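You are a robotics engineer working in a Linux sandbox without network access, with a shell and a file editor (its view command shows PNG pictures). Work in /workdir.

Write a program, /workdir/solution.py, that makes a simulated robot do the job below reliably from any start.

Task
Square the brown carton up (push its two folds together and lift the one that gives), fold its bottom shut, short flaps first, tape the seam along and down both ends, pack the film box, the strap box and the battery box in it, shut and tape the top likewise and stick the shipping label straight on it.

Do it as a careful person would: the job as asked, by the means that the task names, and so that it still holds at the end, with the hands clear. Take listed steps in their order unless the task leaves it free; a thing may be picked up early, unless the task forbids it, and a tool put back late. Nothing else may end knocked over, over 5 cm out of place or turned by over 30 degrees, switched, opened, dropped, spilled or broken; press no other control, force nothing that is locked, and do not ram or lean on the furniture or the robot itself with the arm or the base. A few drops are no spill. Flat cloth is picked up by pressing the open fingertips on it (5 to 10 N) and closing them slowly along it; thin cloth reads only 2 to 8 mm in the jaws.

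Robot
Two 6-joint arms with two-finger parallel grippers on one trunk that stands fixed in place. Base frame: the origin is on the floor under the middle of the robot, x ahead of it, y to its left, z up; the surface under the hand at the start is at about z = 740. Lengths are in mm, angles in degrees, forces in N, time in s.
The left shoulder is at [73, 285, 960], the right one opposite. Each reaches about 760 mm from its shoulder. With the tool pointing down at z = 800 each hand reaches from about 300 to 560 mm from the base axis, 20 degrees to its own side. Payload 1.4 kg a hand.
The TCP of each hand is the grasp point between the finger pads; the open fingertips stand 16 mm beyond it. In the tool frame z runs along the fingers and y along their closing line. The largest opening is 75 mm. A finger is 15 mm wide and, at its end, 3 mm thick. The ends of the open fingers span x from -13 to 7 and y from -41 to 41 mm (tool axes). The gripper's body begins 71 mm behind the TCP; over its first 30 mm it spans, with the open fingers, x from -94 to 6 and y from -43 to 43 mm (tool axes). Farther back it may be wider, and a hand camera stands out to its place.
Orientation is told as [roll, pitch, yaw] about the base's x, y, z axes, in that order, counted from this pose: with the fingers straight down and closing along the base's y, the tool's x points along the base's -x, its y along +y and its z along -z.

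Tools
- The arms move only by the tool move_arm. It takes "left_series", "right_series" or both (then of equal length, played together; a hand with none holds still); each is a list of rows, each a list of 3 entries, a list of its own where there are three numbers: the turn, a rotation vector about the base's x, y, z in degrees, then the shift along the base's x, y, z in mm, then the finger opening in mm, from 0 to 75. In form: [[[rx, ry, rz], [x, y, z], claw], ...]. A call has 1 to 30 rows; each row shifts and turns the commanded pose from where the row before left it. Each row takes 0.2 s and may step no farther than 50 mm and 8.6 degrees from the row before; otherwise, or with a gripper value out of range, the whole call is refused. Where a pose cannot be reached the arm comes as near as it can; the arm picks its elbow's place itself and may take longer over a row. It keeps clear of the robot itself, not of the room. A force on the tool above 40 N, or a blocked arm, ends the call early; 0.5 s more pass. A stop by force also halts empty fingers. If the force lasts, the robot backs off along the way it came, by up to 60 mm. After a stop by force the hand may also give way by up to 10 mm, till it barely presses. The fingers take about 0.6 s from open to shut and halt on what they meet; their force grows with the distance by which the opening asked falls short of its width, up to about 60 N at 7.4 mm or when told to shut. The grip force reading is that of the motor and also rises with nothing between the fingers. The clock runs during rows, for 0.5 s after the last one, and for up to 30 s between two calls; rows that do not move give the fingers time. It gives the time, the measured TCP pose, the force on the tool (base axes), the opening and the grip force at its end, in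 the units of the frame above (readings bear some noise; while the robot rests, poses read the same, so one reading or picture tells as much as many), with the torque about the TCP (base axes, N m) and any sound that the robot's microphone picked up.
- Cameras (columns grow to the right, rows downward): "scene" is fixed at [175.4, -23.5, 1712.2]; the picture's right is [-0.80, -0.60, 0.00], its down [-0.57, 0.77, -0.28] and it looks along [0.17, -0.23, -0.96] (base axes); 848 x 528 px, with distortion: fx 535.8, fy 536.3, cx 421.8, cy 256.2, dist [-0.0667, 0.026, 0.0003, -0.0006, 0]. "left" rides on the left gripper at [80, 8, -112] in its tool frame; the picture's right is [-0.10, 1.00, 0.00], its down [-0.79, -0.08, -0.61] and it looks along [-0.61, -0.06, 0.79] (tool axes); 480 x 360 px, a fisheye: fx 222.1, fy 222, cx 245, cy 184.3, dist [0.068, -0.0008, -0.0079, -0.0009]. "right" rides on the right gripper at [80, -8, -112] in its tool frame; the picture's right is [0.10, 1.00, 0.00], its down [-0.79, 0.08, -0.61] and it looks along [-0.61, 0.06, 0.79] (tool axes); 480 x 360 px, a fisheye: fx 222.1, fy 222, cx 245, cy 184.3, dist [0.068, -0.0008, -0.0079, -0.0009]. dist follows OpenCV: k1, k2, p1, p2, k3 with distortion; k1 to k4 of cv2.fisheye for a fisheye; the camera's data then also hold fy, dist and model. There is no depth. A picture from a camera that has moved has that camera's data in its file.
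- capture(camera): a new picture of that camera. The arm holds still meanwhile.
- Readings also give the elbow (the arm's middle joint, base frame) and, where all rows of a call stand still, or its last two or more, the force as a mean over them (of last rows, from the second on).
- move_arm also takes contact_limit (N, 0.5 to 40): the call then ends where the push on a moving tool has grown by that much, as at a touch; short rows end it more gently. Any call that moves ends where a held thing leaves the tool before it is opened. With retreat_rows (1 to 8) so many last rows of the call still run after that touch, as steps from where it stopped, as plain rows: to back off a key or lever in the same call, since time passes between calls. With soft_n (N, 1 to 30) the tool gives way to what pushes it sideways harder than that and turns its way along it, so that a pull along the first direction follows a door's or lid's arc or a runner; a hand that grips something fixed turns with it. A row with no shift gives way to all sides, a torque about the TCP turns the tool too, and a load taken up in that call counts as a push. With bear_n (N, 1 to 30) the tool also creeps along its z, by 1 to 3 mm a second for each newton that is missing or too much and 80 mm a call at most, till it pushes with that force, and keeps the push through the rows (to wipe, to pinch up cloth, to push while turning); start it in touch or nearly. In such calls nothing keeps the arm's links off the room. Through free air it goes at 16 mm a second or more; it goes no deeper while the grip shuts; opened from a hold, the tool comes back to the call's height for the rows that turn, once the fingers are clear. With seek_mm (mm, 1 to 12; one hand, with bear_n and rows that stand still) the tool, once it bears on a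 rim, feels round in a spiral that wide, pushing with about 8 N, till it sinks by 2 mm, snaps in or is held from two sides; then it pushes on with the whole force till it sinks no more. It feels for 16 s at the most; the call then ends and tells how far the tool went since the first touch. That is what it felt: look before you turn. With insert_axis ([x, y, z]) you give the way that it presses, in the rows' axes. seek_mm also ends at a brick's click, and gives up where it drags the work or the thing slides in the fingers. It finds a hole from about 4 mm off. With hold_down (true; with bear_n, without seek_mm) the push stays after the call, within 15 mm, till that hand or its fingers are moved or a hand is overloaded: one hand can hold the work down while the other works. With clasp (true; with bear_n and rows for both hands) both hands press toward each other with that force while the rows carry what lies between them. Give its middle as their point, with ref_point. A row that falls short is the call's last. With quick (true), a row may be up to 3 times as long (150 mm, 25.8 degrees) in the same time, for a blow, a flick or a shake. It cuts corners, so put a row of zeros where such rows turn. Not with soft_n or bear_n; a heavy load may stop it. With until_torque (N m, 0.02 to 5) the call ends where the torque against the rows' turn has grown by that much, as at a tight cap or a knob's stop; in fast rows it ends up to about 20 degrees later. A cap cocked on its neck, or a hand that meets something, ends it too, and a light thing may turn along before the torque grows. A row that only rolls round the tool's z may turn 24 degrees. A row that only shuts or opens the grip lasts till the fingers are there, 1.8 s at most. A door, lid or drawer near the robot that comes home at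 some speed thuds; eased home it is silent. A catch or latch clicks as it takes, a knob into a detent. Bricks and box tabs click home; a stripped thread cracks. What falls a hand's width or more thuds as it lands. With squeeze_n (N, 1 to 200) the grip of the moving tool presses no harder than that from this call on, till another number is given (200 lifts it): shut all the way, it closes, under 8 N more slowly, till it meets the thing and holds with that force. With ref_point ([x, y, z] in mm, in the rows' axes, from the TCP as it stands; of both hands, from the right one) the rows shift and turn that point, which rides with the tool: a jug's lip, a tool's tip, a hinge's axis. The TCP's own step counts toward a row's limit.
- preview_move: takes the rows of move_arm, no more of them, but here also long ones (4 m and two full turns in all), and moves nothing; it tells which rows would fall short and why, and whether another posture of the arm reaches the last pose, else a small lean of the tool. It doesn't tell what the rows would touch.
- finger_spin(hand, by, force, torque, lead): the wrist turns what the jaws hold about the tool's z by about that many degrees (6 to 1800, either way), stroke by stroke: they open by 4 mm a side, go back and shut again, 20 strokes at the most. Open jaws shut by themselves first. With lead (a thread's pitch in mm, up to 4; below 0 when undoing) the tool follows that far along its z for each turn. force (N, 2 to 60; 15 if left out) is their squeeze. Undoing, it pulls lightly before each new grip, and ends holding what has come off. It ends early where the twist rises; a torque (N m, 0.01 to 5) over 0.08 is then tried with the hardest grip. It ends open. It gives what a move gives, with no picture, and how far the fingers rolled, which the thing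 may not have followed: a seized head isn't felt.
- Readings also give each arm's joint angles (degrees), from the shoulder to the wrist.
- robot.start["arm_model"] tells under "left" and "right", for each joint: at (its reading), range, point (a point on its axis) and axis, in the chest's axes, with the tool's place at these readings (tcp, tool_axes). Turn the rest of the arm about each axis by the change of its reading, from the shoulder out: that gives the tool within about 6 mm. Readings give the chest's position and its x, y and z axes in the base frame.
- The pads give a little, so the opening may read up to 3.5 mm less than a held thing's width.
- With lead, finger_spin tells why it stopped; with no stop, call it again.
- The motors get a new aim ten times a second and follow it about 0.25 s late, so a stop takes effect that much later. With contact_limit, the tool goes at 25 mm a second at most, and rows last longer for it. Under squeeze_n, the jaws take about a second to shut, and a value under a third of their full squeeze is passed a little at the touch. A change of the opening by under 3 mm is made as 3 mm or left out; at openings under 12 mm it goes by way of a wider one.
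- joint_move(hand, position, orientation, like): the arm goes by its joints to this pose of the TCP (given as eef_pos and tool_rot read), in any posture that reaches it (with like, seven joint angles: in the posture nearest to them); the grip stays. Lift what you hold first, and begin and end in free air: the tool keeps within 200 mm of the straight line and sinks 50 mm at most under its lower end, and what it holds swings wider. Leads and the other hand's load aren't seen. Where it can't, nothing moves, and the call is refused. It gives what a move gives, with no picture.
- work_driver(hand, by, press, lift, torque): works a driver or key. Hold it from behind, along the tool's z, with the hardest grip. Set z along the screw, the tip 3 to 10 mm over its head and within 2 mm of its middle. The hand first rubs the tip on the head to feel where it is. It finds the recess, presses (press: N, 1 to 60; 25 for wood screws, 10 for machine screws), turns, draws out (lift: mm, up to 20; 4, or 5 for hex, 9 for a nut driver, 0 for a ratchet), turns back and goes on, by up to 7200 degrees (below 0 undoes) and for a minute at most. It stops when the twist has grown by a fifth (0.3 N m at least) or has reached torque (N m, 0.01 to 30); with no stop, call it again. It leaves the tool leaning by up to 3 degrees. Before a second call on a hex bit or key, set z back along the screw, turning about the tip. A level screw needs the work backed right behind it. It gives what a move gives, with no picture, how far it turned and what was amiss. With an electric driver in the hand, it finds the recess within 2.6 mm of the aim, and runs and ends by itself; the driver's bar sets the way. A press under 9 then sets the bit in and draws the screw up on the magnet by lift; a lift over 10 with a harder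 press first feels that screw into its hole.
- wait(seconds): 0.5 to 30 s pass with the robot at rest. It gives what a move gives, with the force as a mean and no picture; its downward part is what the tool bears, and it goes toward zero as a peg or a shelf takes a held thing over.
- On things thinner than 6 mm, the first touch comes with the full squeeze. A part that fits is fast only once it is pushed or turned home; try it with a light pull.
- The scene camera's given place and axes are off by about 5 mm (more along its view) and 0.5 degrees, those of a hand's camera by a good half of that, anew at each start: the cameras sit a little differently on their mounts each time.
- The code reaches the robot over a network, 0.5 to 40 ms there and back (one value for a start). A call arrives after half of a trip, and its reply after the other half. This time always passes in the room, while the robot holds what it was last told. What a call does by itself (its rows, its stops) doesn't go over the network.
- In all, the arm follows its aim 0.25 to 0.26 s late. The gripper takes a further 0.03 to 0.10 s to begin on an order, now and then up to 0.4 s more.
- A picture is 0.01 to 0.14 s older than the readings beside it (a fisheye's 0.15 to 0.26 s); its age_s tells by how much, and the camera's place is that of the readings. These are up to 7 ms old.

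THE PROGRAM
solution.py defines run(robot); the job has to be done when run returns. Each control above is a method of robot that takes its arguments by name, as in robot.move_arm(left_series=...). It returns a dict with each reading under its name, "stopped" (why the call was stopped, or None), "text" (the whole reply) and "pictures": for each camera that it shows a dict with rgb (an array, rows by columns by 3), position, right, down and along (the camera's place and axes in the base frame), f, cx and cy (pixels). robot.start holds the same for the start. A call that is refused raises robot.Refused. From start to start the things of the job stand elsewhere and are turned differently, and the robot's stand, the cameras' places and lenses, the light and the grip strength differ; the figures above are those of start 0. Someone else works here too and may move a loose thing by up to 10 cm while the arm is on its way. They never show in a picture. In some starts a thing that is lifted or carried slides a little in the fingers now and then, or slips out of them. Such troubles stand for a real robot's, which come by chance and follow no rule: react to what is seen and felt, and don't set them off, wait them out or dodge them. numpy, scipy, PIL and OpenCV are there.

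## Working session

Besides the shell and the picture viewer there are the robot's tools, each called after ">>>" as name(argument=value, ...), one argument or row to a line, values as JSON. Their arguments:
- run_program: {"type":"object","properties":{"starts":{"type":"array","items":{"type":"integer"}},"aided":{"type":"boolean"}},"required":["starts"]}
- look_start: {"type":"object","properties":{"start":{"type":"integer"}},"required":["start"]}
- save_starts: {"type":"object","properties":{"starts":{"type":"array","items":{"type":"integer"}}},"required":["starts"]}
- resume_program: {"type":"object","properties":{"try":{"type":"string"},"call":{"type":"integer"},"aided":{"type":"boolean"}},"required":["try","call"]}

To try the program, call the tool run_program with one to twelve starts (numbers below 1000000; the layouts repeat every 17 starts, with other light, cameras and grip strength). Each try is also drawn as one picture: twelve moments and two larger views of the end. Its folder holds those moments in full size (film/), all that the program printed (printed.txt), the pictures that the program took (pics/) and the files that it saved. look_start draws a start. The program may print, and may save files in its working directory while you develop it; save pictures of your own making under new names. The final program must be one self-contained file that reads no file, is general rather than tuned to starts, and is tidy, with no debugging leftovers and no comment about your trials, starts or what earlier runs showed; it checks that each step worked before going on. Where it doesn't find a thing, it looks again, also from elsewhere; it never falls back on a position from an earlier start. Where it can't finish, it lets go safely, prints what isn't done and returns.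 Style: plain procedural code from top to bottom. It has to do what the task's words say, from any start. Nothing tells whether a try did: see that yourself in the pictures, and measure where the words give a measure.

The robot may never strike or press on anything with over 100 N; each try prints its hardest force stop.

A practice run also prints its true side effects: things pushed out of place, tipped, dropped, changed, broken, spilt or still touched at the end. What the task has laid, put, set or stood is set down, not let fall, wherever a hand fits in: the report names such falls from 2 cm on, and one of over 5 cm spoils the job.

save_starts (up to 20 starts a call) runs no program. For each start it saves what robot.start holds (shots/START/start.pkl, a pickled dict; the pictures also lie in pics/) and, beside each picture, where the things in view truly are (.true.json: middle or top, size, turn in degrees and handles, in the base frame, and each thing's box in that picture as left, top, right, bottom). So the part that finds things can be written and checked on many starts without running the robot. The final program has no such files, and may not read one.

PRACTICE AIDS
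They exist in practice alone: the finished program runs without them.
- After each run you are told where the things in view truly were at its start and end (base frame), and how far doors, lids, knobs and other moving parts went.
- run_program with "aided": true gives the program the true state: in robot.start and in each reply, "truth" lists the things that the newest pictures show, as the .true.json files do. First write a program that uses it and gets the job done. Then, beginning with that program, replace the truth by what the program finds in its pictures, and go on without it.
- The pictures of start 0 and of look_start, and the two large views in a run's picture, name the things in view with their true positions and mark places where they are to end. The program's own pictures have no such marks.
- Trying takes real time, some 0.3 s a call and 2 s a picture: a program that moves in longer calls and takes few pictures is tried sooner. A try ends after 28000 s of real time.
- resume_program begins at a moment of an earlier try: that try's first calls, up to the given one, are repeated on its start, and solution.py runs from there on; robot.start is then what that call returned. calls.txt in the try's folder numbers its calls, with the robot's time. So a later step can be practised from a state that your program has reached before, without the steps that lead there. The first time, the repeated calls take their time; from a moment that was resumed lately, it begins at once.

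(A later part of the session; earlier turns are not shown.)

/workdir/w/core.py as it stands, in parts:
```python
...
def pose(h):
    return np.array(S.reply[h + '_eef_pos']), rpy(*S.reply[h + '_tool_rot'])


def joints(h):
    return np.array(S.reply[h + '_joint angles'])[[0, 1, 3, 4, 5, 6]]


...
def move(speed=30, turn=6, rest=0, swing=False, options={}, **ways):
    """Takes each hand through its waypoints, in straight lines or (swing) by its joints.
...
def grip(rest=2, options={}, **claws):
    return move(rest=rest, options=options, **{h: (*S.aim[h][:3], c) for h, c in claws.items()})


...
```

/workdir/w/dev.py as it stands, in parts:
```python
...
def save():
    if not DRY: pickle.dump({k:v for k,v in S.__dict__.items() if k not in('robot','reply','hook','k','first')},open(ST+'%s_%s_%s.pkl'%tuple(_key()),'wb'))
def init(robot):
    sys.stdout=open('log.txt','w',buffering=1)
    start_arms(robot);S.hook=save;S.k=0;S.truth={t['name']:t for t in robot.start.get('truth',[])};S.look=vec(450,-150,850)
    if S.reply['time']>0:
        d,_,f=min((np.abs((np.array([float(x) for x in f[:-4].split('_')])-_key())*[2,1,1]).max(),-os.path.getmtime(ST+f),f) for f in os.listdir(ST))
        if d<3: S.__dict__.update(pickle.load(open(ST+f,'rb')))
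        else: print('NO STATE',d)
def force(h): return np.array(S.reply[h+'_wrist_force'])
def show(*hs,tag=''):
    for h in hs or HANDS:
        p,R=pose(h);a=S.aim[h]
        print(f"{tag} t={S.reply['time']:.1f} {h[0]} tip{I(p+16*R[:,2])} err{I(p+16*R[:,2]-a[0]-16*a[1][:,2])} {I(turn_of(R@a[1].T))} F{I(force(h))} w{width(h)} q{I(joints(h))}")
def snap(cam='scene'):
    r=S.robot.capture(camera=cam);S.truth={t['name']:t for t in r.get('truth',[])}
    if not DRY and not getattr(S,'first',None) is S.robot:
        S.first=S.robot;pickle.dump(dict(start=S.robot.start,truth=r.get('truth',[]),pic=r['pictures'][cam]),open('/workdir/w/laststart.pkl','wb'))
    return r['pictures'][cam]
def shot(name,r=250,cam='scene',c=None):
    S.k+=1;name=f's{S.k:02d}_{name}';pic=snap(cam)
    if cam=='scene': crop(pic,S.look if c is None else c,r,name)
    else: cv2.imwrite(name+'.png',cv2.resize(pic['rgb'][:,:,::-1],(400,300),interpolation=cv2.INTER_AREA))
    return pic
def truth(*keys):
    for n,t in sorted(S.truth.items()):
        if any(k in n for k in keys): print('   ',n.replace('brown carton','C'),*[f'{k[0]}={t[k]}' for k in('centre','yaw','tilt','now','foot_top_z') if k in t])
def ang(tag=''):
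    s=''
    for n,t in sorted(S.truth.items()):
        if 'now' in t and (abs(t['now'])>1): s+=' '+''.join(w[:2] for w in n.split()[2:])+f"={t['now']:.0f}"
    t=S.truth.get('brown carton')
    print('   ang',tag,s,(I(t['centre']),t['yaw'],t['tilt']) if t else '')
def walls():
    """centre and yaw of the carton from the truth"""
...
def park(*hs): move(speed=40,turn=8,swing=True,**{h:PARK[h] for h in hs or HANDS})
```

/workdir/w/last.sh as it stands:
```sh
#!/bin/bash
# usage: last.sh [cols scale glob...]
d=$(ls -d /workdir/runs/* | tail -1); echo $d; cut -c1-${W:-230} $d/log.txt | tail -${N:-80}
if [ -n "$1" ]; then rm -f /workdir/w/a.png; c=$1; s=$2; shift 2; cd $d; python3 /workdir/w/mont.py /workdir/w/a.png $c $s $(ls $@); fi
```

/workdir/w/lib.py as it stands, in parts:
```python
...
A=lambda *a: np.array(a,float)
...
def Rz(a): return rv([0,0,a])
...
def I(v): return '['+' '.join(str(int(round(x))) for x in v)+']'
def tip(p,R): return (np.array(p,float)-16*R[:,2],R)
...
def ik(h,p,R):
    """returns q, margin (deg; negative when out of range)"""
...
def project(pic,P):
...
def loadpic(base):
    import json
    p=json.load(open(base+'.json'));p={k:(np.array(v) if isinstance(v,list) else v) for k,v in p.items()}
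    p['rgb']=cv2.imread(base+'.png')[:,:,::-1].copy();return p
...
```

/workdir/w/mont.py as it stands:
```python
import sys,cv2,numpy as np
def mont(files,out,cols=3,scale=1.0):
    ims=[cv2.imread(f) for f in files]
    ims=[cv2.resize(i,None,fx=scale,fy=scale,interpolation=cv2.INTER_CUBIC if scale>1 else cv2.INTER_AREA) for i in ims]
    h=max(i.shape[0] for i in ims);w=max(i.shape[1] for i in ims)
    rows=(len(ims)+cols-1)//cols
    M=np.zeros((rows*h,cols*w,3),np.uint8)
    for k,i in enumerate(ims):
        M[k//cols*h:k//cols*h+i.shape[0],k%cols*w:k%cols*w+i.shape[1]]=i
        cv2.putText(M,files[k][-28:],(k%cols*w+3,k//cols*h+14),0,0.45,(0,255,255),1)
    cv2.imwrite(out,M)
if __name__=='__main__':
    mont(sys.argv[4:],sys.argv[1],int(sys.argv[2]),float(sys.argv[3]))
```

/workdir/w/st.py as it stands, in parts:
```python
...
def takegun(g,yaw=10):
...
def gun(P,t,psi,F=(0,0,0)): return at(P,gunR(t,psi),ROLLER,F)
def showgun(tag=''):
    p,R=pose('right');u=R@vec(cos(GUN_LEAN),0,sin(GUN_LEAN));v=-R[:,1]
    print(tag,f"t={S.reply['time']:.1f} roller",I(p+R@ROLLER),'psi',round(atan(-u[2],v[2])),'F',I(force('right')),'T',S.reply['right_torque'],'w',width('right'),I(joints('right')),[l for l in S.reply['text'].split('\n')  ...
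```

View /workdir/w/a.png

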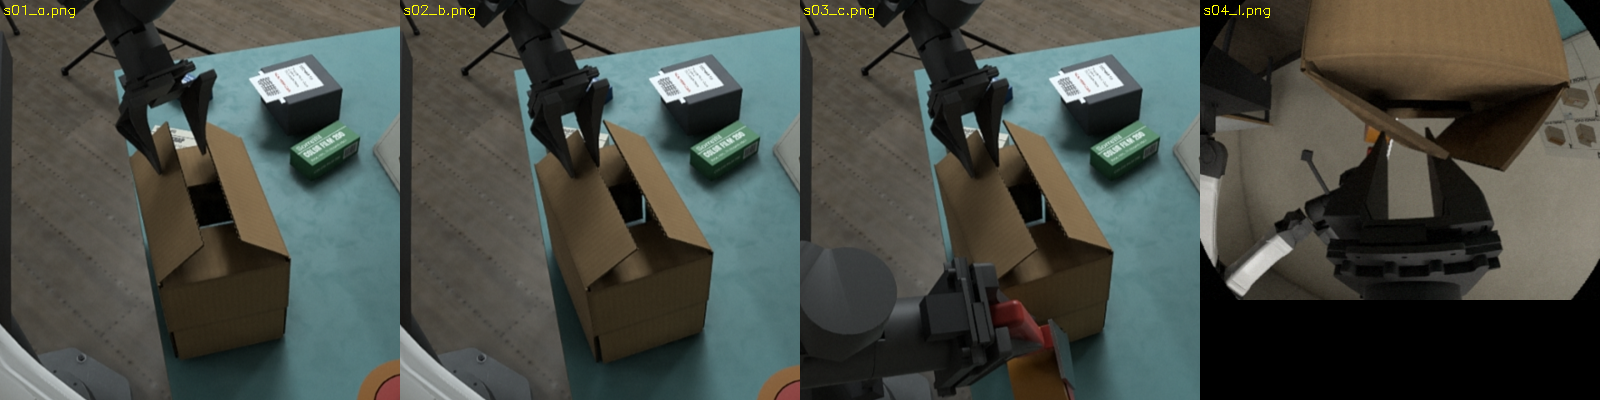

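```bash
cd /workdir && grep -h -B1 -A1 "blocked" runs/*/log.txt | cut -c1-210 | head -60; grep -h "a2\|t=" runs/01[0-2]*/log.txt | cut -c1-200 | head -30
```

```text
   ang  babofl=0 batofl=0 bawa=178 frbofl=0 frtofl=0 lebofl=0 letofl=0 lewa=2 ribofl=-0 ritofl=-0 riwa=2 
STOP stopped in row 10 (right hand): the arm was blocked (hand on something outside); the commanded pose is now the measured one
 t=24.9 l tip[532 30 742] err[8 42 9] [6 0 4] F[-1 2 2] w0.0 q[28 63 61 36 88 19] stopped in row 10 (right hand): the arm was blocked (hand on something outside); the commanded pose is now the measured one
 t=24.9 r tip[576 -269 954] err[71 -101 67] [-14 -19 -14] F[1 -1 0] w0.0 q[5 20 95 18 97 14] stopped in row 10 (right hand): the arm was blocked (hand on something outside); the commanded pose is now the measur
   ang  babofl=0 batofl=0 bawa=178 frbofl=-0 frtofl=-0 lebofl=0 letofl=0 lewa=2 ribofl=-0 ritofl=-0 riwa=2 
--
   ang  babofl=0 batofl=0 bawa=170 frbofl=0 frtofl=0 lebofl=0 letofl=0 lewa=10 ribofl=0 ritofl=-0 riwa=10 
 t=28.6 l tip[524 9 742] err[3 6 0] [1 0 1] F[1 1 2] w0.0 q[29 68 50 44 87 21] stopped in row 3 (right hand): the arm was blocked (hand on something outside); the commanded pose is now the measured one
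 t=28.6 r tip[512 -353 768] err[30 -8 27] [-1 -6 0] F[0 -3 -1] w0.0 q[-10 41 95 23 80 0] stopped in row 3 (right hand): the arm was blocked (hand on something outside); the commanded pose is now the measured on
   ang  babofl=0 batofl=0 bawa=174 frbofl=0 frtofl=0 lebofl=0 letofl=0 lewa=6 ribofl=0 ritofl=-0 riwa=6 
--
nearest state [26.3, 454.7, -293.0] 26.3_454.8_-293.3.pkl 0.30000000000001137
STOP stopped in row 30 (right hand): the arm was blocked; the commanded pose is now the measured one
down roller [507 -300 769] psi 80 F [-1 -1 0] T [0.01, 0.19, 0.02] w 21.9 stopped in row 30 (right hand): the arm was blocked; the commanded pose is now the measured one
rolled roller [505 -252 770] psi 77 F [-2 -2 0] T [0.13, 0.23, 0.08] w 21.9 
--
   ang 84 F=9.9 a=72 r=44  babofl=38 batofl=2 bawa=92 frbofl=78 lebofl=89 lewa=88 ribofl=90 riwa=88 ('[342 -154 866]', -93.0, 90)
STOP stopped in row 2 (right hand): the arm was blocked (hand on something outside); the commanded pose is now the measured one
   ang 86 F=13.2 a=73 r=41  babofl=38 batofl=4 bawa=91 frbofl=79 frtofl=-1 lebofl=89 lewa=89 ribofl=90 riwa=89 ('[344 -155 866]', -93.0, 90)
STOP stopped in row 7 (right hand): the arm was blocked (hand on something outside); the commanded pose is now the measured one
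   ang 86 F=14.0 a=76 r=38  babofl=39 batofl=6 bawa=90 frbofl=83 frtofl=-2 lebofl=89 lewa=90 ribofl=90 riwa=90 ('[351 -155 866]', -94.0, 90)
STOP stopped in row 7 (right hand): the arm was blocked (hand on something outside); the commanded pose is now the measured one
   ang 86 F=14.0 a=76 r=38  babofl=40 batofl=4 bawa=90 frbofl=83 lebofl=89 lewa=90 ribofl=90 riwa=90 ('[350 -155 866]', -95.0, 90)
STOP stopped in row 7 (right hand): the arm was blocked (hand on something outside); the commanded pose is now the measured one
   ang 86 F=14.0 a=78 r=37  babofl=40 batofl=4 bawa=90 frbofl=83 frtofl=-1 lebofl=89 lewa=90 ribofl=90 riwa=90 ('[350 -156 866]', -95.0, 90)
STOP stopped in row 7 (right hand): the arm was blocked (hand on something outside); the commanded pose is now the measured one
   ang 86 F=14.0 a=77 r=37  babofl=39 batofl=3 bawa=89 frbofl=83 lebofl=89 lewa=91 ribofl=90 riwa=91 ('[350 -156 866]', -95.0, 90)
STOP stopped in row 7 (right hand): the arm was blocked (hand on something outside); the commanded pose is now the measured one
   ang 86 F=14.0 a=77 r=37  babofl=39 batofl=3 bawa=89 frbofl=83 lebofl=89 lewa=91 ribofl=90 riwa=91 ('[349 -156 866]', -96.0, 90)
--
   ang 40  babofl=38 bawa=91 frbofl=28 lebofl=85 lewa=89 ribofl=90 riwa=89 ('[360 -158 866]', -90.0, 90)
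STOP stopped in row 5 (left hand): the arm was blocked (hand on something outside); the commanded pose is now the measured one
 t=134.3 l tip[443 -138 983] err[0 0 0] [0 0 0] F[0 1 0] w0.0 q[55 29 118 -57 110 2]
--
   ang 60  babofl=48 batofl=-2 bawa=90 frbofl=42 frtofl=2 lebofl=87 lewa=90 ribofl=90 riwa=90 ('[357 -157 866]', -91.0, 90)
STOP stopped in row 7 (left hand): the arm was blocked (hand on something outside); the commanded pose is now the measured one
 t=136.8 l tip[455 -120 928] err[0 0 0] [0 0 0] F[0 2 1] w0.0 q[53 34 119 -60 111 0]
--
   ang   babofl=48 bawa=92 frbofl=49 lebofl=89 lewa=88 ribofl=90 riwa=88 ('[362 -152 866]', -88.0, 90)
STOP stopped in row 9 (left hand): the arm was blocked (hand on something outside); the commanded pose is now the measured one
 t=170.0 l tip[427 -123 944] err[0 0 0] [0 0 0] F[0 1 4] w31.7 q[42 29 88 12 64 -17]
 t=4.4 l tip[537 25 749] err[8 3 17] [0 -1 1] F[0 0 2] f[ 0.8 -2.  -4.7] w0.0 q[26 67 51 43 84 18] 
 t=4.4 r tip[473 -373 743] err[5 -6 11] [-1 -1 -1] F[0 -1 3] f[ 1.6  1.4 -5.8] w0.0 q[-15 42 100 23 77 -6] 
 t=6.5 l tip[524 6 741] err[15 17 15] [2 -3 1] F[-10 9 4] f[-0.9 -3.8 -4.7] w0.0 q[28 68 51 43 82 18] 
 t=6.5 r tip[473 -352 743] err[3 -23 -1] [-3 -1 -1] F[1 -6 0] f[ 0.6  3.6 -0.8] w0.0 q[-13 42 100 23 75 -4] 
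 t=9.3 l tip[522 1 743] err[39 97 -13] [15 -4 7] F[-8 23 4] f[ -3.  -16.3  -5. ] w0.0 q[29 68 51 43 82 18] 
 t=9.3 r tip[475 -348 744] err[9 -89 -15] [-17 -2 -5] F[-2 -19 0] f[ 2.6 16.2 -1.1] w0.0 q[-13 42 100 23 74 -4] 
 t=10.6 l tip[522 1 743] err[39 97 -13] [15 -4 7] F[-8 24 5] f[ -3.  -16.3  -5. ] w0.0 q[29 68 51 43 82 18] 
 t=10.6 r tip[475 -348 748] err[8 -90 -27] [-17 -1 -5] F[0 -19 -4] f[ 0.5 15.2  4.8] w0.0 q[-13 42 100 23 74 -4] 
 t=11.9 l tip[523 2 743] err[34 85 -8] [13 -3 6] F[-9 20 4] f[ -2.3 -14.7  -5.2] w0.0 q[29 68 50 44 82 18] 
 t=11.9 r tip[474 -347 762] err[5 -82 -25] [-15 -1 -5] F[-2 -17 -3] f[ 0.2 13.5  4.8] w0.0 q[-13 40 100 26 75 -4] 
 t=15.3 l tip[524 6 741] err[17 24 13] [3 -2 1] F[-3 7 6] f[-0.6 -5.1 -5.1] w0.0 q[28 68 50 44 82 18] 
 t=15.3 r tip[465 -346 784] err[-8 -36 -20] [-6 2 -2] F[-3 -7 -3] f[-0.2  5.2  6. ] w0.0 q[-12 36 99 32 77 -3] 
 t=17.4 l tip[525 8 741] err[13 -5 21] [-2 -2 2] F[8 -2 6] f[-0.  -1.1 -4.7] w0.0 q[24 66 58 35 69 17] 
 t=17.4 r tip[471 -340 826] err[-6 -35 -17] [-6 1 -2] F[-1 -7 -3] f[-0.5  5.4  5.5] w0.0 q[-9 32 95 38 82 0] 
 t=20.1 l tip[531 28 739] err[14 2 25] [0 -2 2] F[-4 3 6] f[-0.2 -4.1 -4.7] w0.0 q[17 68 61 29 51 11] 
 t=20.1 r tip[482 -311 857] err[-3 -53 -20] [-10 1 -3] F[-2 -10 -2] f[-0.1  9.3  4.6] w0.0 q[-6 30 91 43 81 3] 
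 t=22.7 l tip[532 34 739] err[14 4 25] [-1 -2 2] F[-9 4 7] f[-0.4 -4.1 -4.8] w0.0 q[15 70 61 28 45 10] 
 t=22.7 r tip[488 -221 878] err[-5 -16 -9] [-3 2 -1] F[-2 -3 -1] f[0.7 2.9 1. ] w0.0 q[1 30 89 43 70 10] 
 t=37.4 l tip[532 34 739] err[14 4 25] [-1 -2 2] F[-7 3 8] f[-0.3 -4.  -5.1] w0.0 q[15 70 61 28 45 10] 
 t=37.4 r tip[491 -213 885] err[-2 -9 -2] [-1 1 0] F[1 -2 1] f[ 1.   1.6 -0.8] w0.0 q[1 30 88 43 68 11] 
 t=39.6 l tip[532 34 739] err[13 4 26] [-1 -1 2] F[-9 5 8] f[-0.2 -4.2 -4.6] w0.0 q[14 72 59 28 40 9] 
 t=39.6 r tip[491 -176 885] err[-8 -10 3] [-1 1 0] F[-8 -4 0] f[ 1.5  2.7 -2.8] w0.0 q[7 30 88 41 70 16] 
 t=5.6 r tip[406 -538 749] err[3 -1 10] [0 -1 -1] F[-2 1 3] f[-0.5 -0.6 -4. ] w74.9 q[-31 53 78 50 90 -41] 
 t=7.6 r tip[406 -540 749] err[3 -3 11] [-1 -1 -1] F[-5 3 4] f[-0.4 -0.3 -3.9] w22.0 q[-31 53 78 49 90 -41] 
 t=9.9 r tip[390 -532 810] err[-12 5 -29] [2 4 -1] F[-1 0 -8] f[ 2.4  0.6 10.5] w22.0 q[-31 49 72 65 90 -41] 
    red tape gun c=[453.0, -499.0, 823.0] y=11.0 t=6 f=[779.0, 868.0]
 t=14.1 r tip[492 -251 926] err[-4 -1 -50] [-3 10 1] F[5 1 -9] f[-9.1  1.4  8.5] w22.0 q[20 16 153 -62 108 -104] 
    red tape gun c=[465.0, -197.0, 884.0] y=98.0 t=72 f=[770.0, 999.0]
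 t=16.2 r tip[494 -252 983] err[1 -2 -40] [-4 8 0] F[3 0 -6] f[-3.7  0.8  4.4] w22.0 q[20 14 154 -72 111 -105] 
    red tape gun c=[477.0, -195.0, 937.0] y=93.0 t=83 f=[827.0, 1047.0]
```

```bash
cd /workdir && cp solution.py w/sol_tape1.py && cat > solution.py <<'E'
import sys; sys.path.insert(0,'/workdir/w')
from st import *
def lag(tag):
    p,R=pose('right');c,C=S.sent['right'];q=joints('right');qc=ik('right',c,C)[0]
    print(tag,'lag',I(c-p),round(np.linalg.norm(c-p)),I(qc-q),'F',I(force('right')),'tip',I(p+16*R[:,2]))
def run(robot):
    init(robot);park('left')
    for lean in (38,0):
        R=rpy(0,-lean,0);P=vec(480 if lean else 420,-220,749)
        T=lambda F:tip(P,R,(0,0,-F),0)
        move(swing=True,right=tip(P+60*UP,R,claw=0));move(speed=15,right=T(0))
        for F in range(2,32,2):
            ok=move(right=T(F),rest=1)
            if not ok: print('stopped at',F);break
            if F%4==0: lag(f'step {F}')
        move(right=T(0),rest=1)
        move(right=[T(F) for F in range(1,29)],rest=2);lag('ramp')
        move(right=T(0),rest=1)
        move(right=T(26),rest=8);lag('jump')
        move(right=T(0),rest=1)
        move(right=tip(P+60*UP,R,claw=0))
E
python3 w/dry.py
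```

```text
dry ok
```

>>> run_program(
  starts=[15],
  aided=true,
)

```text
start 15: the program ran to its end; ended at 58 s after 45 calls; force stops 3, the hardest at 45 N; side effects: none; picture: runs/040_start15/film.png
truly, at the start (base frame, mm): film box middle [684.0, 59.0, 759.0], turned 25.0 degrees; brown carton inside top [466.0, -91.0, 818.0], turned -99.0 degrees; strap box middle [438.0, 132.0, 760.0], turned -30.0 degrees; battery box middle [488.0, 291.0, 755.0], turned -56.0 degrees; shipping label middle [651.0, 192.0, 815.0], turned -80.0 degrees; brown carton front bottom flap middle [422.0, -84.0, 742.0], turned to 0.0 degrees (shut 90.0, open 0.0); brown carton left bottom flap middle [432.0, -50.0, 748.0], turned to 0.0 degrees (shut 90.0, open 0.0); brown carton back bottom flap middle [398.0, -232.0, 751.0], turned to 0.0 degrees (shut 90.0, open 0.0); brown carton right bottom flap middle [397.0, -268.0, 744.0], turned to -0.0 degrees (shut 90.0, open 0.0); brown carton left wall middle [516.0, -64.0, 748.0], turned to 2.0 degrees (shut 90.0, open 0.0); brown carton back wall middle [486.0, -246.0, 751.0], turned to 178.0 degrees (shut 90.0, open 0.0); brown carton right wall middle [481.0, -281.0, 744.0], turned to 2.0 degrees (shut 90.0, open 0.0); brown carton left top flap middle [599.0, -77.0, 748.0], turned to 0.0 degrees (shut 90.0, open 0.0); brown carton front top flap middle [598.0, -113.0, 742.0], turned to 0.0 degrees (shut 90.0, open 0.0); label feeder middle [676.0, 196.0, 777.0], turned -80.0 degrees; brown carton back top flap middle [574.0, -261.0, 751.0], turned to 0.0 degrees (shut 90.0, open 0.0)
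truly, at the end (base frame, mm): film box middle [684.0, 59.0, 759.0], turned 25.0 degrees; brown carton inside top [469.0, -90.0, 818.0], turned -98.0 degrees; strap box middle [438.0, 132.0, 760.0], turned -30.0 degrees; battery box middle [488.0, 291.0, 755.0], turned -56.0 degrees; shipping label middle [651.0, 192.0, 815.0], turned -80.0 degrees; brown carton back bottom flap middle [404.0, -232.0, 751.0], turned to 0.4 degrees (shut 90.0, open 0.0); brown carton right bottom flap middle [402.0, -267.0, 744.0], turned to -0.0 degrees (shut 90.0, open 0.0); brown carton back wall middle [491.0, -245.0, 751.0], turned to 178.0 degrees (shut 90.0, open 0.0); brown carton right wall middle [486.0, -280.0, 744.0], turned to 2.0 degrees (shut 90.0, open 0.0); brown carton front bottom flap middle [426.0, -84.0, 742.0], turned to 0.1 degrees (shut 90.0, open 0.0); brown carton back top flap middle [579.0, -258.0, 751.0], turned to 0.0 degrees (shut 90.0, open 0.0); brown carton left bottom flap middle [435.0, -49.0, 748.0], turned to -0.0 degrees (shut 90.0, open 0.0); brown carton right top flap middle [570.0, -292.0, 744.0], turned to 0.0 degrees (shut 90.0, open 0.0); brown carton left wall middle [519.0, -62.0, 748.0], turned to 2.0 degrees (shut 90.0, open 0.0); brown carton front top flap middle [601.0, -110.0, 742.0], turned to -0.0 degrees (shut 90.0, open 0.0); brown carton left top flap middle [603.0, -74.0, 748.0], turned to -0.0 degrees (shut 90.0, open 0.0)
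truly, parts that move: brown carton front bottom flap turns from 90 (shut) to 0 (open) degrees: 0 at the start, 0 to 0.1 on the way, 0.1 at the end; brown carton left bottom flap turns from 90 (shut) to 0 (open) degrees: 0 at the start, 0 to 0 on the way, -0 at the end; brown carton back bottom flap turns from 90 (shut) to 0 (open) degrees: 0 at the start, 0 to 0.5 on the way, 0.4 at the end; brown carton right bottom flap turns from 90 (shut) to 0 (open) degrees: -0 at the start, -0 to 0.1 on the way, -0 at the end; brown carton left wall turns from 90 (shut) to 0 (open) degrees: 2 at the start, 2 to 2 on the way, 2 at the end; brown carton back wall turns from 90 (shut) to 0 (open) degrees: 178 at the start, 178 to 178 on the way, 178 at the end; brown carton right wall turns from 90 (shut) to 0 (open) degrees: 2 at the start, 2 to 2 on the way, 2 at the end; brown carton left top flap turns from 90 (shut) to 0 (open) degrees: 0 at the start, 0 to 0 on the way, -0 at the end
```

```bash
cd /workdir && w/last.sh
```

```text
/workdir/runs/040_start15
step 4 lag [-36 -6 -31] 47 [0 3 2 3 -1 0] F [-1 1 8] tip [479 -223 749]
step 8 lag [-57 -8 -45] 73 [0 4 2 6 -2 0] F [-2 1 16] tip [478 -224 748]
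step 12 lag [-78 -11 -56] 97 [0 6 3 9 -2 0] F [-4 0 20] tip [477 -224 747]
step 16 lag [-97 -16 -63] 117 [0 6 3 11 -2 0] F [-5 -2 24] tip [473 -225 743]
step 20 lag [-117 -18 -70] 138 [0 8 4 13 -3 0] F [-5 0 27] tip [470 -226 740]
step 24 lag [-140 -22 -76] 161 [0 9 4 16 -3 0] F [-5 0 32] tip [470 -227 740]
STOP stopped in row 2 (right hand): the arm was blocked (hand on something outside); the commanded pose is now the measured one
stopped at 28
STOP stopped in row 24 (right hand): the force on the tool passed its limit at 42 N (the readings are from after the stop); the commanded pose is now the measured one
ramp lag [0 0 0] 0 [0 0 0 0 0 0] F [0 1 3] tip [480 -223 749]
STOP stopped in row 7 (right hand): the force on the tool passed its limit at 45 N (the readings are from after the stop); the commanded pose is now the measured one
jump lag [0 0 0] 0 [0 0 0 0 0 0] F [-3 -1 6] tip [480 -223 749]
step 4 lag [5 -1 -23] 23 [0 2 1 -5 0 1] F [-2 0 14] tip [405 -223 751]
step 8 lag [3 -5 -32] 32 [0 4 2 -6 2 1] F [-2 0 19] tip [405 -223 751]
step 12 lag [0 -6 -41] 41 [0 5 2 -8 2 1] F [1 0 24] tip [405 -223 751]
step 16 lag [-3 -7 -50] 50 [0 6 3 -9 2 1] F [-1 0 29] tip [405 -223 750]
step 20 lag [-4 -8 -55] 56 [0 7 3 -10 2 1] F [-2 0 33] tip [402 -224 747]
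step 24 lag [-6 -9 -63] 64 [0 8 3 -11 2 1] F [-3 0 37] tip [400 -224 746]
STOP stopped in row 2 (right hand): the force on the tool passed its limit at 40 N (the readings are from after the stop); the commanded pose is now the measured one
stopped at 28
ramp lag [-10 -9 -72] 73 [0 9 4 -12 2 0] F [-3 -2 40] tip [400 -223 746]
jump lag [-9 -8 -67] 69 [0 8 4 -12 2 0] F [-1 -1 36] tip [400 -223 746]
```

```bash
cd /workdir && cat > solution.py <<'E'
import sys; sys.path.insert(0,'/workdir/w')
from st import *
def run(robot):
    init(robot);snap()
    c,yaw=walls();S.look=c+vec(0,0,60);Z=Rz(yaw);o=c*[1,1,0];zh=917
    W=lambda x,y,z:o+Z@vec(x,y,zh+z)
    park('right')
    takegun((564,-516))
    RL=rpy(0,-42,yaw-78)
    move(swing=True,left=tip(W(3,35,100),RL,claw=75))
    move(speed=15,left=tip(W(3,35,50),RL));show('left');shot('a');ang()
    move(speed=8,left=[tip(W(3,35,25),RL,(0,0,-6),70),tip(W(3,35,15),RL,(0,0,-9),55)],rest=2);show('left');shot('b');ang()
    move(speed=8,left=[tip(W(3,35,8),RL,(0,0,-10),40),tip(W(3,35,4),RL,(0,0,-11),26)],rest=2);show('left');shot('b');ang()
    t=Z@vec(0,1,0)
    move(swing=True,right=gun(W(0,-190,60),t,105));showgun()
    move(speed=15,right=gun(W(0,-150,-35),t,108),rest=2);showgun();shot('c');ang()
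    save()
E
python3 w/dry.py
```

```text
dry ok
```

>>> resume_program(
  try="038_start15",
  call=80,
  aided=true,
)

```text
start 15: the program ran to its end; ended at 179 s after 17 calls; force stops 0; side effects: order back bottom is still touched; order front bottom is still touched; order gun is still touched; picture: runs/041_start15/film.png
truly, at the start (base frame, mm): film box middle [684.0, 59.0, 759.0], turned 25.0 degrees; brown carton inside top [466.0, -91.0, 818.0], turned -99.0 degrees; strap box middle [438.0, 132.0, 760.0], turned -30.0 degrees; battery box middle [488.0, 291.0, 755.0], turned -56.0 degrees; shipping label middle [651.0, 192.0, 815.0], turned -80.0 degrees; brown carton front bottom flap middle [422.0, -84.0, 742.0], turned to 0.0 degrees (shut 90.0, open 0.0); brown carton left bottom flap middle [432.0, -50.0, 748.0], turned to 0.0 degrees (shut 90.0, open 0.0); brown carton back bottom flap middle [398.0, -232.0, 751.0], turned to 0.0 degrees (shut 90.0, open 0.0); brown carton right bottom flap middle [397.0, -268.0, 744.0], turned to -0.0 degrees (shut 90.0, open 0.0); brown carton left wall middle [516.0, -64.0, 748.0], turned to 2.0 degrees (shut 90.0, open 0.0); brown carton back wall middle [486.0, -246.0, 751.0], turned to 178.0 degrees (shut 90.0, open 0.0); brown carton right wall middle [481.0, -281.0, 744.0], turned to 2.0 degrees (shut 90.0, open 0.0); brown carton left top flap middle [599.0, -77.0, 748.0], turned to 0.0 degrees (shut 90.0, open 0.0); brown carton front top flap middle [598.0, -113.0, 742.0], turned to 0.0 degrees (shut 90.0, open 0.0); label feeder middle [676.0, 196.0, 777.0], turned -80.0 degrees; brown carton back top flap middle [574.0, -261.0, 751.0], turned to 0.0 degrees (shut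 90.0, open 0.0)
truly, at the end (base frame, mm): brown carton middle [365.0, -152.0, 866.0], turned -88.0 degrees; film box middle [684.0, 59.0, 759.0], turned 25.0 degrees; brown carton inside top [442.0, -149.0, 911.0], turned -88.0 degrees; strap box middle [438.0, 132.0, 760.0], turned -30.0 degrees; battery box middle [488.0, 291.0, 755.0], turned -56.0 degrees; shipping label middle [651.0, 192.0, 815.0], turned -80.0 degrees; brown carton left bottom flap middle [438.0, -79.0, 913.0], turned to 90.0 degrees (shut 90.0, open 0.0); brown carton front bottom flap middle [404.0, -150.0, 917.0], turned to 90.3 degrees (shut 90.0, open 0.0); brown carton back bottom flap middle [481.0, -154.0, 917.0], turned to 90.2 degrees (shut 90.0, open 0.0); brown carton left wall middle [438.0, -40.0, 866.0], turned to 87.4 degrees (shut 90.0, open 0.0); red tape gun middle [436.0, -394.0, 995.0], turned 80.0 degrees; brown carton back wall middle [519.0, -152.0, 866.0], turned to 92.6 degrees (shut 90.0, open 0.0); brown carton right bottom flap middle [447.0, -226.0, 913.0], turned to 90.4 degrees (shut 90.0, open 0.0); brown carton right wall middle [447.0, -264.0, 866.0], turned to 87.4 degrees (shut 90.0, open 0.0); brown carton back top flap middle [515.0, -153.0, 778.0], turned to 5.4 degrees (shut 90.0, open 0.0); brown carton right top flap middle [446.0, -264.0, 781.0], turned to -0.0 degrees (shut 90.0, open 0.0)
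truly, parts that move: brown carton front bottom flap turns from 90 (shut) to 0 (open) degrees: 0 at the start, 0 to 90.3 on the way, 90.3 at the end; brown carton left bottom flap turns from 90 (shut) to 0 (open) degrees: 0 at the start, 0 to 90 on the way, 90 at the end; brown carton back bottom flap turns from 90 (shut) to 0 (open) degrees: 0 at the start, 0 to 90.2 on the way, 90.2 at the end; brown carton right bottom flap turns from 90 (shut) to 0 (open) degrees: -0 at the start, -0 to 90.5 on the way, 90.4 at the end; brown carton left wall turns from 90 (shut) to 0 (open) degrees: 2 at the start, 2 to 87.6 on the way, 87.4 at the end; brown carton back wall turns from 90 (shut) to 0 (open) degrees: 178 at the start, 92.4 to 178 on the way, 92.6 at the end; brown carton right wall turns from 90 (shut) to 0 (open) degrees: 2 at the start, 2 to 87.6 on the way, 87.4 at the end; brown carton left top flap turns from 90 (shut) to 0 (open) degrees: 0 at the start, 0 to 0 on the way, 0 at the end
```

```bash
cd /workdir && w/last.sh 4 1 's*.png'
```

```text
/workdir/runs/041_start15
carton [432 -152 866] 2
turn 16
 t=156.9 r tip[511 -538 750] err[-4 2 -5] [2 -1 -1] F[1 0 3] w75.0 q[-42 54 89 24 61 117]
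 t=160.3 r tip[513 -541 751] err[-2 -1 -4] [2 -1 -2] F[2 -2 3] w21.9 q[-42 54 89 23 61 118]
 t=163.0 r tip[513 -540 879] err[-2 -1 -6] [2 -1 -2] F[0 0 -7] w21.9 q[-42 40 81 46 61 118]
 t=168.0 l tip[432 -115 957] err[-2 3 -10] [2 0 -1] F[8 -8 4] w74.7 q[44 40 58 46 70 -27]
   ang   babofl=54 bawa=92 frbofl=49 frtofl=2 lebofl=89 lewa=88 ribofl=90 riwa=88 ('[356 -153 866]', -88.0, 90)
 t=170.1 l tip[438 -116 921] err[4 2 -8] [2 -1 -1] F[0 -1 13] w54.3 q[43 40 67 37 70 -27]
   ang   babofl=89 bawa=93 frbofl=90 lebofl=90 lewa=87 ribofl=90 riwa=87 ('[358 -152 866]', -88.0, 90)
 t=171.4 l tip[436 -118 919] err[2 -1 2] [1 -1 -1] F[0 0 18] w26.6 q[44 40 68 35 70 -27]
   ang   babofl=90 bawa=93 frbofl=90 frtofl=-2 lebofl=90 lewa=87 ribofl=90 riwa=87 ('[365 -152 866]', -88.0, 90)
 t=177.2 roller [441 -340 975] psi 106 F [1 -2 -4] T [-0.04, 0.02, -0.12] w 21.9 [-32 -1 83 45 54 -5] []
 t=179.5 roller [433 -298 884] psi 109 F [4 -5 -2] T [0.05, 0.13, 0.05] w 21.9 [-28 -8 112 22 55 0] []
   ang   babofl=90 batofl=5 bawa=93 frbofl=90 lebofl=90 lewa=87 ribofl=90 riwa=87 ('[365 -152 866]', -88.0, 90)
```

View /workdir/w/a.png

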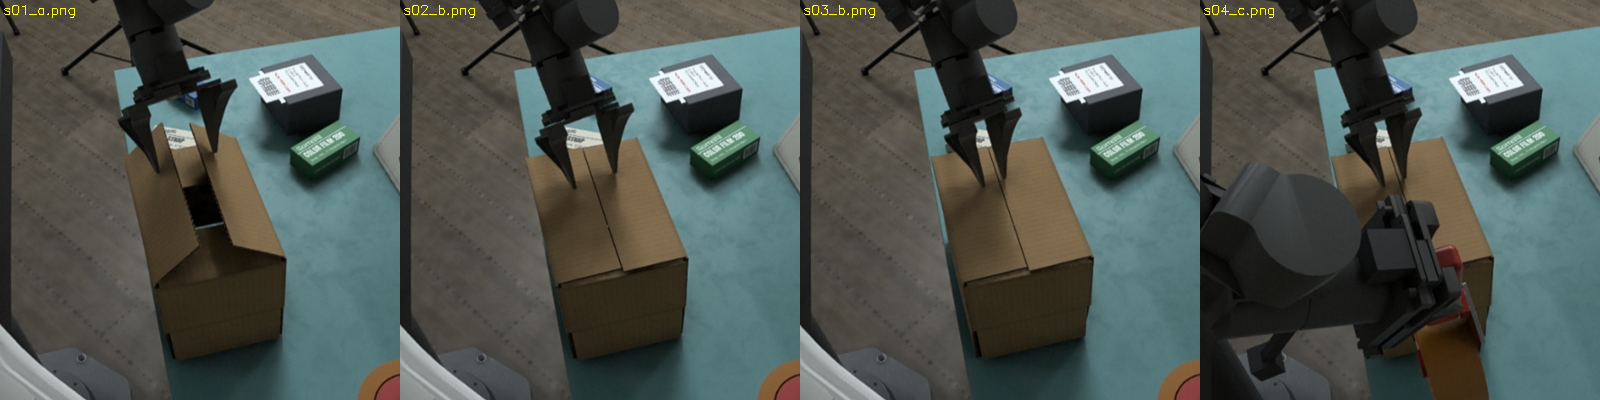

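```bash
cd /workdir && tail -3 runs/041_start15/calls.txt; cat > solution.py <<'E'
import sys; sys.path.insert(0,'/workdir/w')
from st import *
def run(robot):
    init(robot);snap()
    c,yaw=vec(442,-152,866),2;S.look=c+vec(0,-40,60);Z=Rz(yaw);o=c*[1,1,0];zh=919
    W=lambda x,y,z:o+Z@vec(x,y,zh+z)
    t=Z@vec(0,1,0)
    move(speed=8,right=gun(W(0,-126,-45),t,108,3*t),rest=3);showgun();shot('a');truth('gun','tape');ang()
    move(speed=8,right=gun(W(0,-126,-2),t,108,3*t+UP),rest=1);showgun();shot('b');shot('l',cam='left');ang()
    move(speed=6,right=[gun(W(0,-114-12.5*cos(a),12.5*sin(a)),t,105,4*(t*cos(a)-UP*sin(a))+2*(t*sin(a)+UP*cos(a))) for a in (30,60,90)],rest=1);showgun();shot('l',cam='left')
    move(speed=8,right=gun(W(0,-30,12.5),t,95,-5*UP+2*t),rest=1);showgun();shot('c');shot('l',cam='left');ang()
    move(speed=8,right=gun(W(0,-30,70),t,95),rest=1);showgun();shot('d');shot('l',cam='left');ang();print(S.truth.keys());print(S.reply['text'])
    save()
E
python3 w/dry.py
```

```text
95 177.2 s move_arm
96 179.5 s move_arm
97 179.5 s capture
dry ok
```

>>> resume_program(
  try="041_start15",
  call=96,
  aided=true,
)

```text
start 15: the program ran to its end; ended at 191 s after 14 calls; force stops 0; side effects: order back bottom is still touched; order front bottom is still touched; order gun is still touched; picture: runs/042_start15/film.png
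truly, at the start (base frame, mm): film box middle [684.0, 59.0, 759.0], turned 25.0 degrees; brown carton inside top [466.0, -91.0, 818.0], turned -99.0 degrees; strap box middle [438.0, 132.0, 760.0], turned -30.0 degrees; battery box middle [488.0, 291.0, 755.0], turned -56.0 degrees; shipping label middle [651.0, 192.0, 815.0], turned -80.0 degrees; brown carton front bottom flap middle [422.0, -84.0, 742.0], turned to 0.0 degrees (shut 90.0, open 0.0); brown carton left bottom flap middle [432.0, -50.0, 748.0], turned to 0.0 degrees (shut 90.0, open 0.0); brown carton back bottom flap middle [398.0, -232.0, 751.0], turned to 0.0 degrees (shut 90.0, open 0.0); brown carton right bottom flap middle [397.0, -268.0, 744.0], turned to -0.0 degrees (shut 90.0, open 0.0); brown carton left wall middle [516.0, -64.0, 748.0], turned to 2.0 degrees (shut 90.0, open 0.0); brown carton back wall middle [486.0, -246.0, 751.0], turned to 178.0 degrees (shut 90.0, open 0.0); brown carton right wall middle [481.0, -281.0, 744.0], turned to 2.0 degrees (shut 90.0, open 0.0); brown carton left top flap middle [599.0, -77.0, 748.0], turned to 0.0 degrees (shut 90.0, open 0.0); brown carton front top flap middle [598.0, -113.0, 742.0], turned to 0.0 degrees (shut 90.0, open 0.0); label feeder middle [676.0, 196.0, 777.0], turned -80.0 degrees; brown carton back top flap middle [574.0, -261.0, 751.0], turned to 0.0 degrees (shut 90.0, open 0.0)
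truly, at the end (base frame, mm): brown carton middle [366.0, -152.0, 866.0], turned -88.0 degrees; film box middle [684.0, 59.0, 759.0], turned 25.0 degrees; brown carton inside top [443.0, -149.0, 911.0], turned -88.0 degrees; strap box middle [438.0, 132.0, 760.0], turned -30.0 degrees; shipping label middle [651.0, 192.0, 815.0], turned -80.0 degrees; brown carton left bottom flap middle [439.0, -78.0, 913.0], turned to 90.0 degrees (shut 90.0, open 0.0); brown carton front bottom flap middle [404.0, -150.0, 917.0], turned to 90.3 degrees (shut 90.0, open 0.0); brown carton back bottom flap middle [482.0, -154.0, 917.0], turned to 90.3 degrees (shut 90.0, open 0.0); brown carton left wall middle [439.0, -40.0, 866.0], turned to 87.4 degrees (shut 90.0, open 0.0); red tape gun middle [442.0, -250.0, 1119.0], turned 21.0 degrees; brown carton back wall middle [520.0, -152.0, 866.0], turned to 92.6 degrees (shut 90.0, open 0.0); brown carton right bottom flap middle [447.0, -226.0, 913.0], turned to 90.4 degrees (shut 90.0, open 0.0); brown carton left top flap middle [439.0, -40.0, 781.0], turned to 0.0 degrees (shut 90.0, open 0.0); brown carton right wall middle [447.0, -264.0, 866.0], turned to 87.4 degrees (shut 90.0, open 0.0); brown carton front top flap middle [365.0, -152.0, 778.0], turned to -1.9 degrees (shut 90.0, open 0.0); brown carton right top flap middle [447.0, -264.0, 781.0], turned to -0.0 degrees (shut 90.0, open 0.0)
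truly, parts that move: brown carton front bottom flap turns from 90 (shut) to 0 (open) degrees: 0 at the start, 0 to 90.3 on the way, 90.3 at the end; brown carton left bottom flap turns from 90 (shut) to 0 (open) degrees: 0 at the start, 0 to 90 on the way, 90 at the end; brown carton back bottom flap turns from 90 (shut) to 0 (open) degrees: 0 at the start, 0 to 90.3 on the way, 90.3 at the end; brown carton right bottom flap turns from 90 (shut) to 0 (open) degrees: -0 at the start, -0 to 90.5 on the way, 90.4 at the end; brown carton left wall turns from 90 (shut) to 0 (open) degrees: 2 at the start, 2 to 87.6 on the way, 87.4 at the end; brown carton back wall turns from 90 (shut) to 0 (open) degrees: 178 at the start, 92.4 to 178 on the way, 92.6 at the end; brown carton right wall turns from 90 (shut) to 0 (open) degrees: 2 at the start, 2 to 87.6 on the way, 87.4 at the end; brown carton left top flap turns from 90 (shut) to 0 (open) degrees: 0 at the start, 0 to 0 on the way, 0 at the end
```

```bash
cd /workdir && w/last.sh 4 1 's*.png'
```

```text
/workdir/runs/042_start15
 t=181.4 roller [438 -268 875] psi 110 F [4 -7 0] T [-0.48, 0.13, 0.1] w 21.9 [-23 -10 116 18 59 4] []
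    red tape gun c=[441.0, -366.0, 986.0] y=80.0 t=94 f=[819.0, 1152.0]
   ang   babofl=90 batofl=5 bawa=93 frbofl=90 frtofl=-2 lebofl=90 lewa=87 ribofl=90 riwa=87 ('[366 -152 866]', -88.0, 90)
 t=183.3 roller [443 -268 924] psi 110 F [-4 -2 -11] T [-0.65, -0.09, -0.11] w 21.9 [-22 -10 106 27 59 4] []
   ang   babofl=90 bawa=93 frbofl=90 frtofl=-2 lebofl=90 lewa=87 ribofl=90 riwa=87 ('[366 -152 866]', -88.0, 90)
 t=185.1 roller [423 -268 910] psi 105 F [0 -4 -1] T [-0.21, -0.11, 0.02] w 21.9 [-17 -10 104 33 67 2] ['heard: rip']
 t=188.8 roller [405 -261 887] psi 83 F [-4 -11 -10] T [-1.41, -0.22, 0.42] w 21.9 [10 -12 104 36 104 2] []
   ang   babofl=90 batofl=6 bawa=93 frbofl=90 frtofl=-2 lebofl=90 lewa=87 ribofl=90 riwa=87 ('[366 -152 866]', -88.0, 90)
 t=191.1 roller [444 -190 987] psi 95 F [-5 -1 -12] T [0.05, -0.09, 0.02] w 21.9 [11 -9 84 44 97 9] []
   ang   babofl=90 bawa=93 frbofl=90 frtofl=-2 lebofl=90 lewa=87 ribofl=90 riwa=87 ('[366 -152 866]', -88.0, 90)
dict_keys(['brown carton', 'film box', 'brown carton inside', 'strap box', 'shipping label', 'brown carton left bottom flap', 'brown carton front bottom flap', 'brown carton back bottom flap', 'brown carton left wall', 'red tape g
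time: 191.1
left_eef_pos: [433.4, -107.7, 930.9]
left_tool_rot: [1.7, -41.7, -77.8]
left_wrist_force: [-1.3, 1.5, 17.8]
left_torque: [-0.03, 0.16, -0.01]
left_width: 26.4
left_grasp_force: 1.0
left_joint angles: [43.4, 39.7, 0.0, 68.5, 34.6, 69.4, -26.8]
left_elbow: [197.0, 170.1, 1163.0]
right_eef_pos: [444.2, -236.5, 1181.7]
right_tool_rot: [9.0, -59.8, -6.9]
right_wrist_force: [-4.7, -1.3, -11.9]
right_torque: [0.05, -0.09, 0.02]
right_width: 21.9
right_grasp_force: 56.2
right_joint angles: [11.2, -8.6, 0.0, 84.4, 44.3, 96.7, 9.1]
right_elbow: [40.9, -304.1, 1221.2]
right joints allow a turn about the tool's z of: [110.0, -130.0]
chest position: [-0.2, -0.0, 960.2]
chest axes: [[1.0, 0.0, 0.0002], [0.0, 1.0, -0.0001], [-0.0002, 0.0001, 1.0]]
stops so far: 2
```

View /workdir/w/a.png

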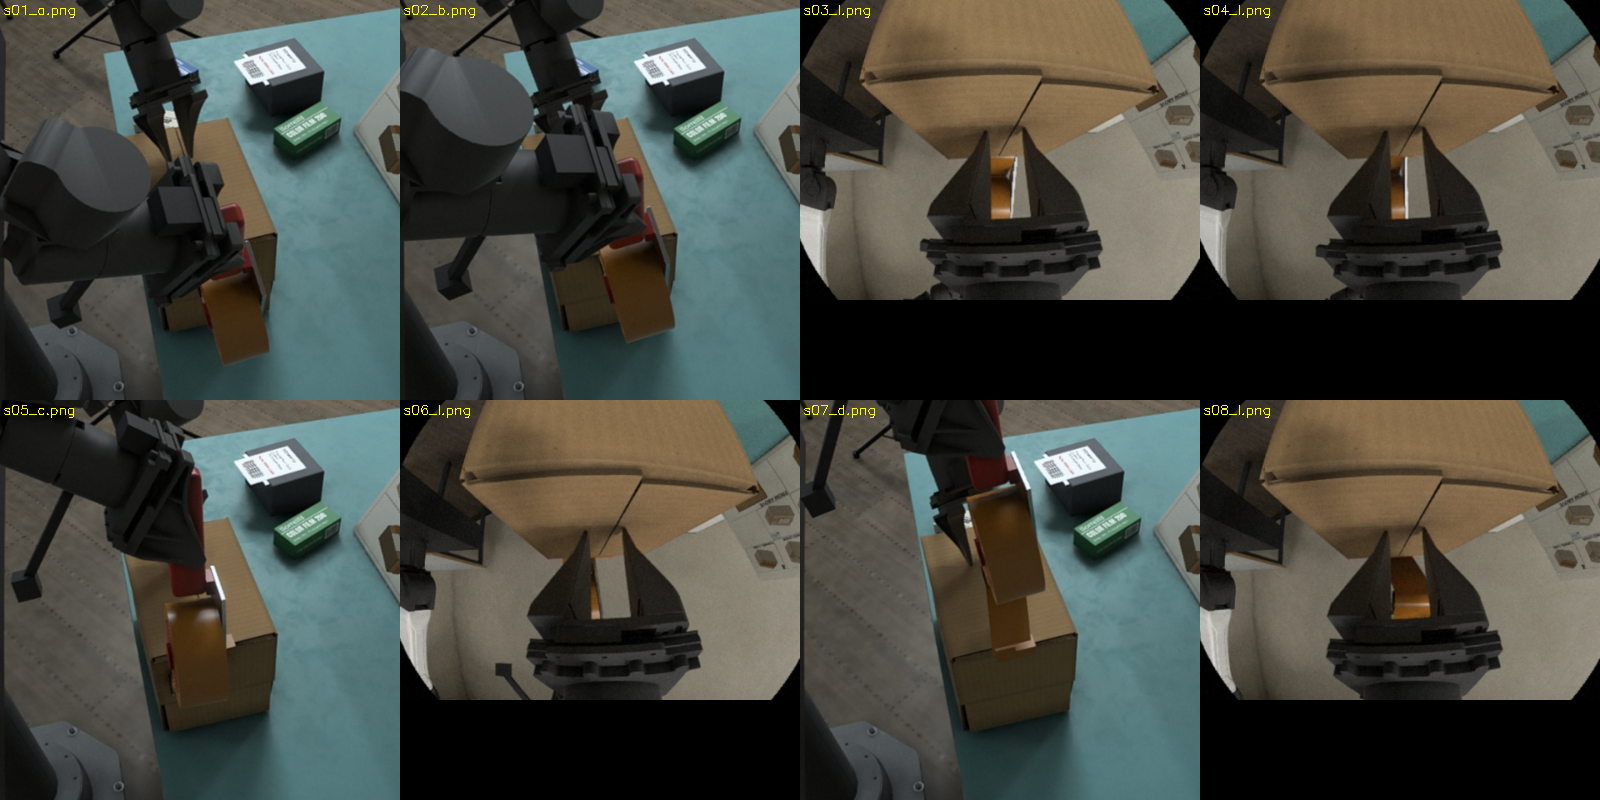

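```bash
cd /workdir && cat > w/zoom.py <<'E'
import sys; sys.path.insert(0,'/workdir/w')
from lib import *
import glob
# usage: zoom.py x y z r cols pics...
x,y,z,r=map(float,sys.argv[1:5]);cols=int(sys.argv[5]);ims=[]
for f in sys.argv[6:]:
    pic=loadpic(f[:-4]);c=A(x,y,z);u,v=project(pic,c);k=int(r*pic['f']/np.linalg.norm(c-pic['position']))
    im=cv2.getRectSubPix(np.ascontiguousarray(pic['rgb'][:,:,::-1]),(2*k,2*k),(float(u),float(v)))
    im=cv2.resize(im,(500,500),interpolation=cv2.INTER_CUBIC);im=np.clip((im/255.)**.7*300,0,255).astype(np.uint8)
    cv2.putText(im,f.split('/')[-1],(3,15),0,.5,(0,255,255),1);ims.append(im)
while len(ims)%cols: ims.append(ims[0]*0)
cv2.imwrite('/workdir/w/a.png',np.vstack([np.hstack(ims[i:i+cols]) for i in range(0,len(ims),cols)]))
E
python3 w/zoom.py 442 -250 930 120 2 $(ls runs/042*/pics/*scene.png | tail -2)
```

```text
(no output)
```

View /workdir/w/a.png

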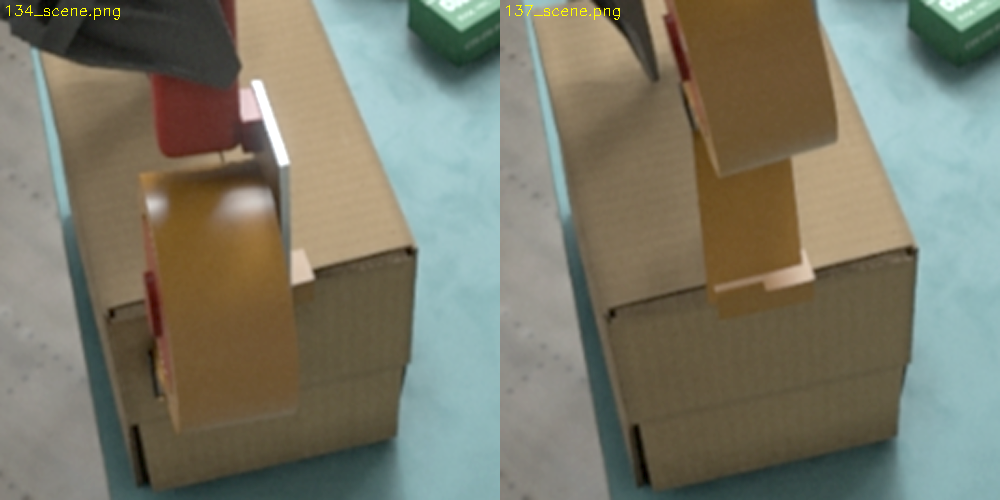

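```bash
cd /workdir; cat > solution.py <<'E'
import sys; sys.path.insert(0,'/workdir/w')
from st import *
def run(robot):
    init(robot);snap()
    c,yaw=vec(442,-152,866),2;S.look=c+vec(0,-40,60);Z=Rz(yaw);o=c*[1,1,0];zh=919
    W=lambda x,y,z:o+Z@vec(x,y,zh+z)
    t=Z@vec(0,1,0)
    grip(left=60)
    move(speed=8,right=gun(W(0,-126,-55),t,115,0*t),rest=1);showgun()
    move(speed=8,right=gun(W(0,-126,-55),t,115,6*t),rest=3);showgun()
    for z in (-40,-25,-10):
        move(speed=8,right=gun(W(0,-126,z),t,115,6*t+UP),rest=1);showgun()
    move(speed=8,right=gun(W(0,-122,10),t,110,4*t+UP),rest=1);showgun();shot('l',cam='left')
    move(speed=8,right=gun(W(0,-112,24),t,105,3*t+UP),rest=1);showgun();shot('l',cam='left')
    move(speed=8,right=gun(W(0,-100,12),t,95,3*t-4*UP),rest=1);showgun();shot('l',cam='left')
    move(speed=8,right=gun(W(0,-30,12.5),t,85,-5*UP+3*t),rest=1);showgun();shot('c');shot('l',cam='left');ang()
    save()
E
python3 w/dry.py
```

```text
dry ok
```

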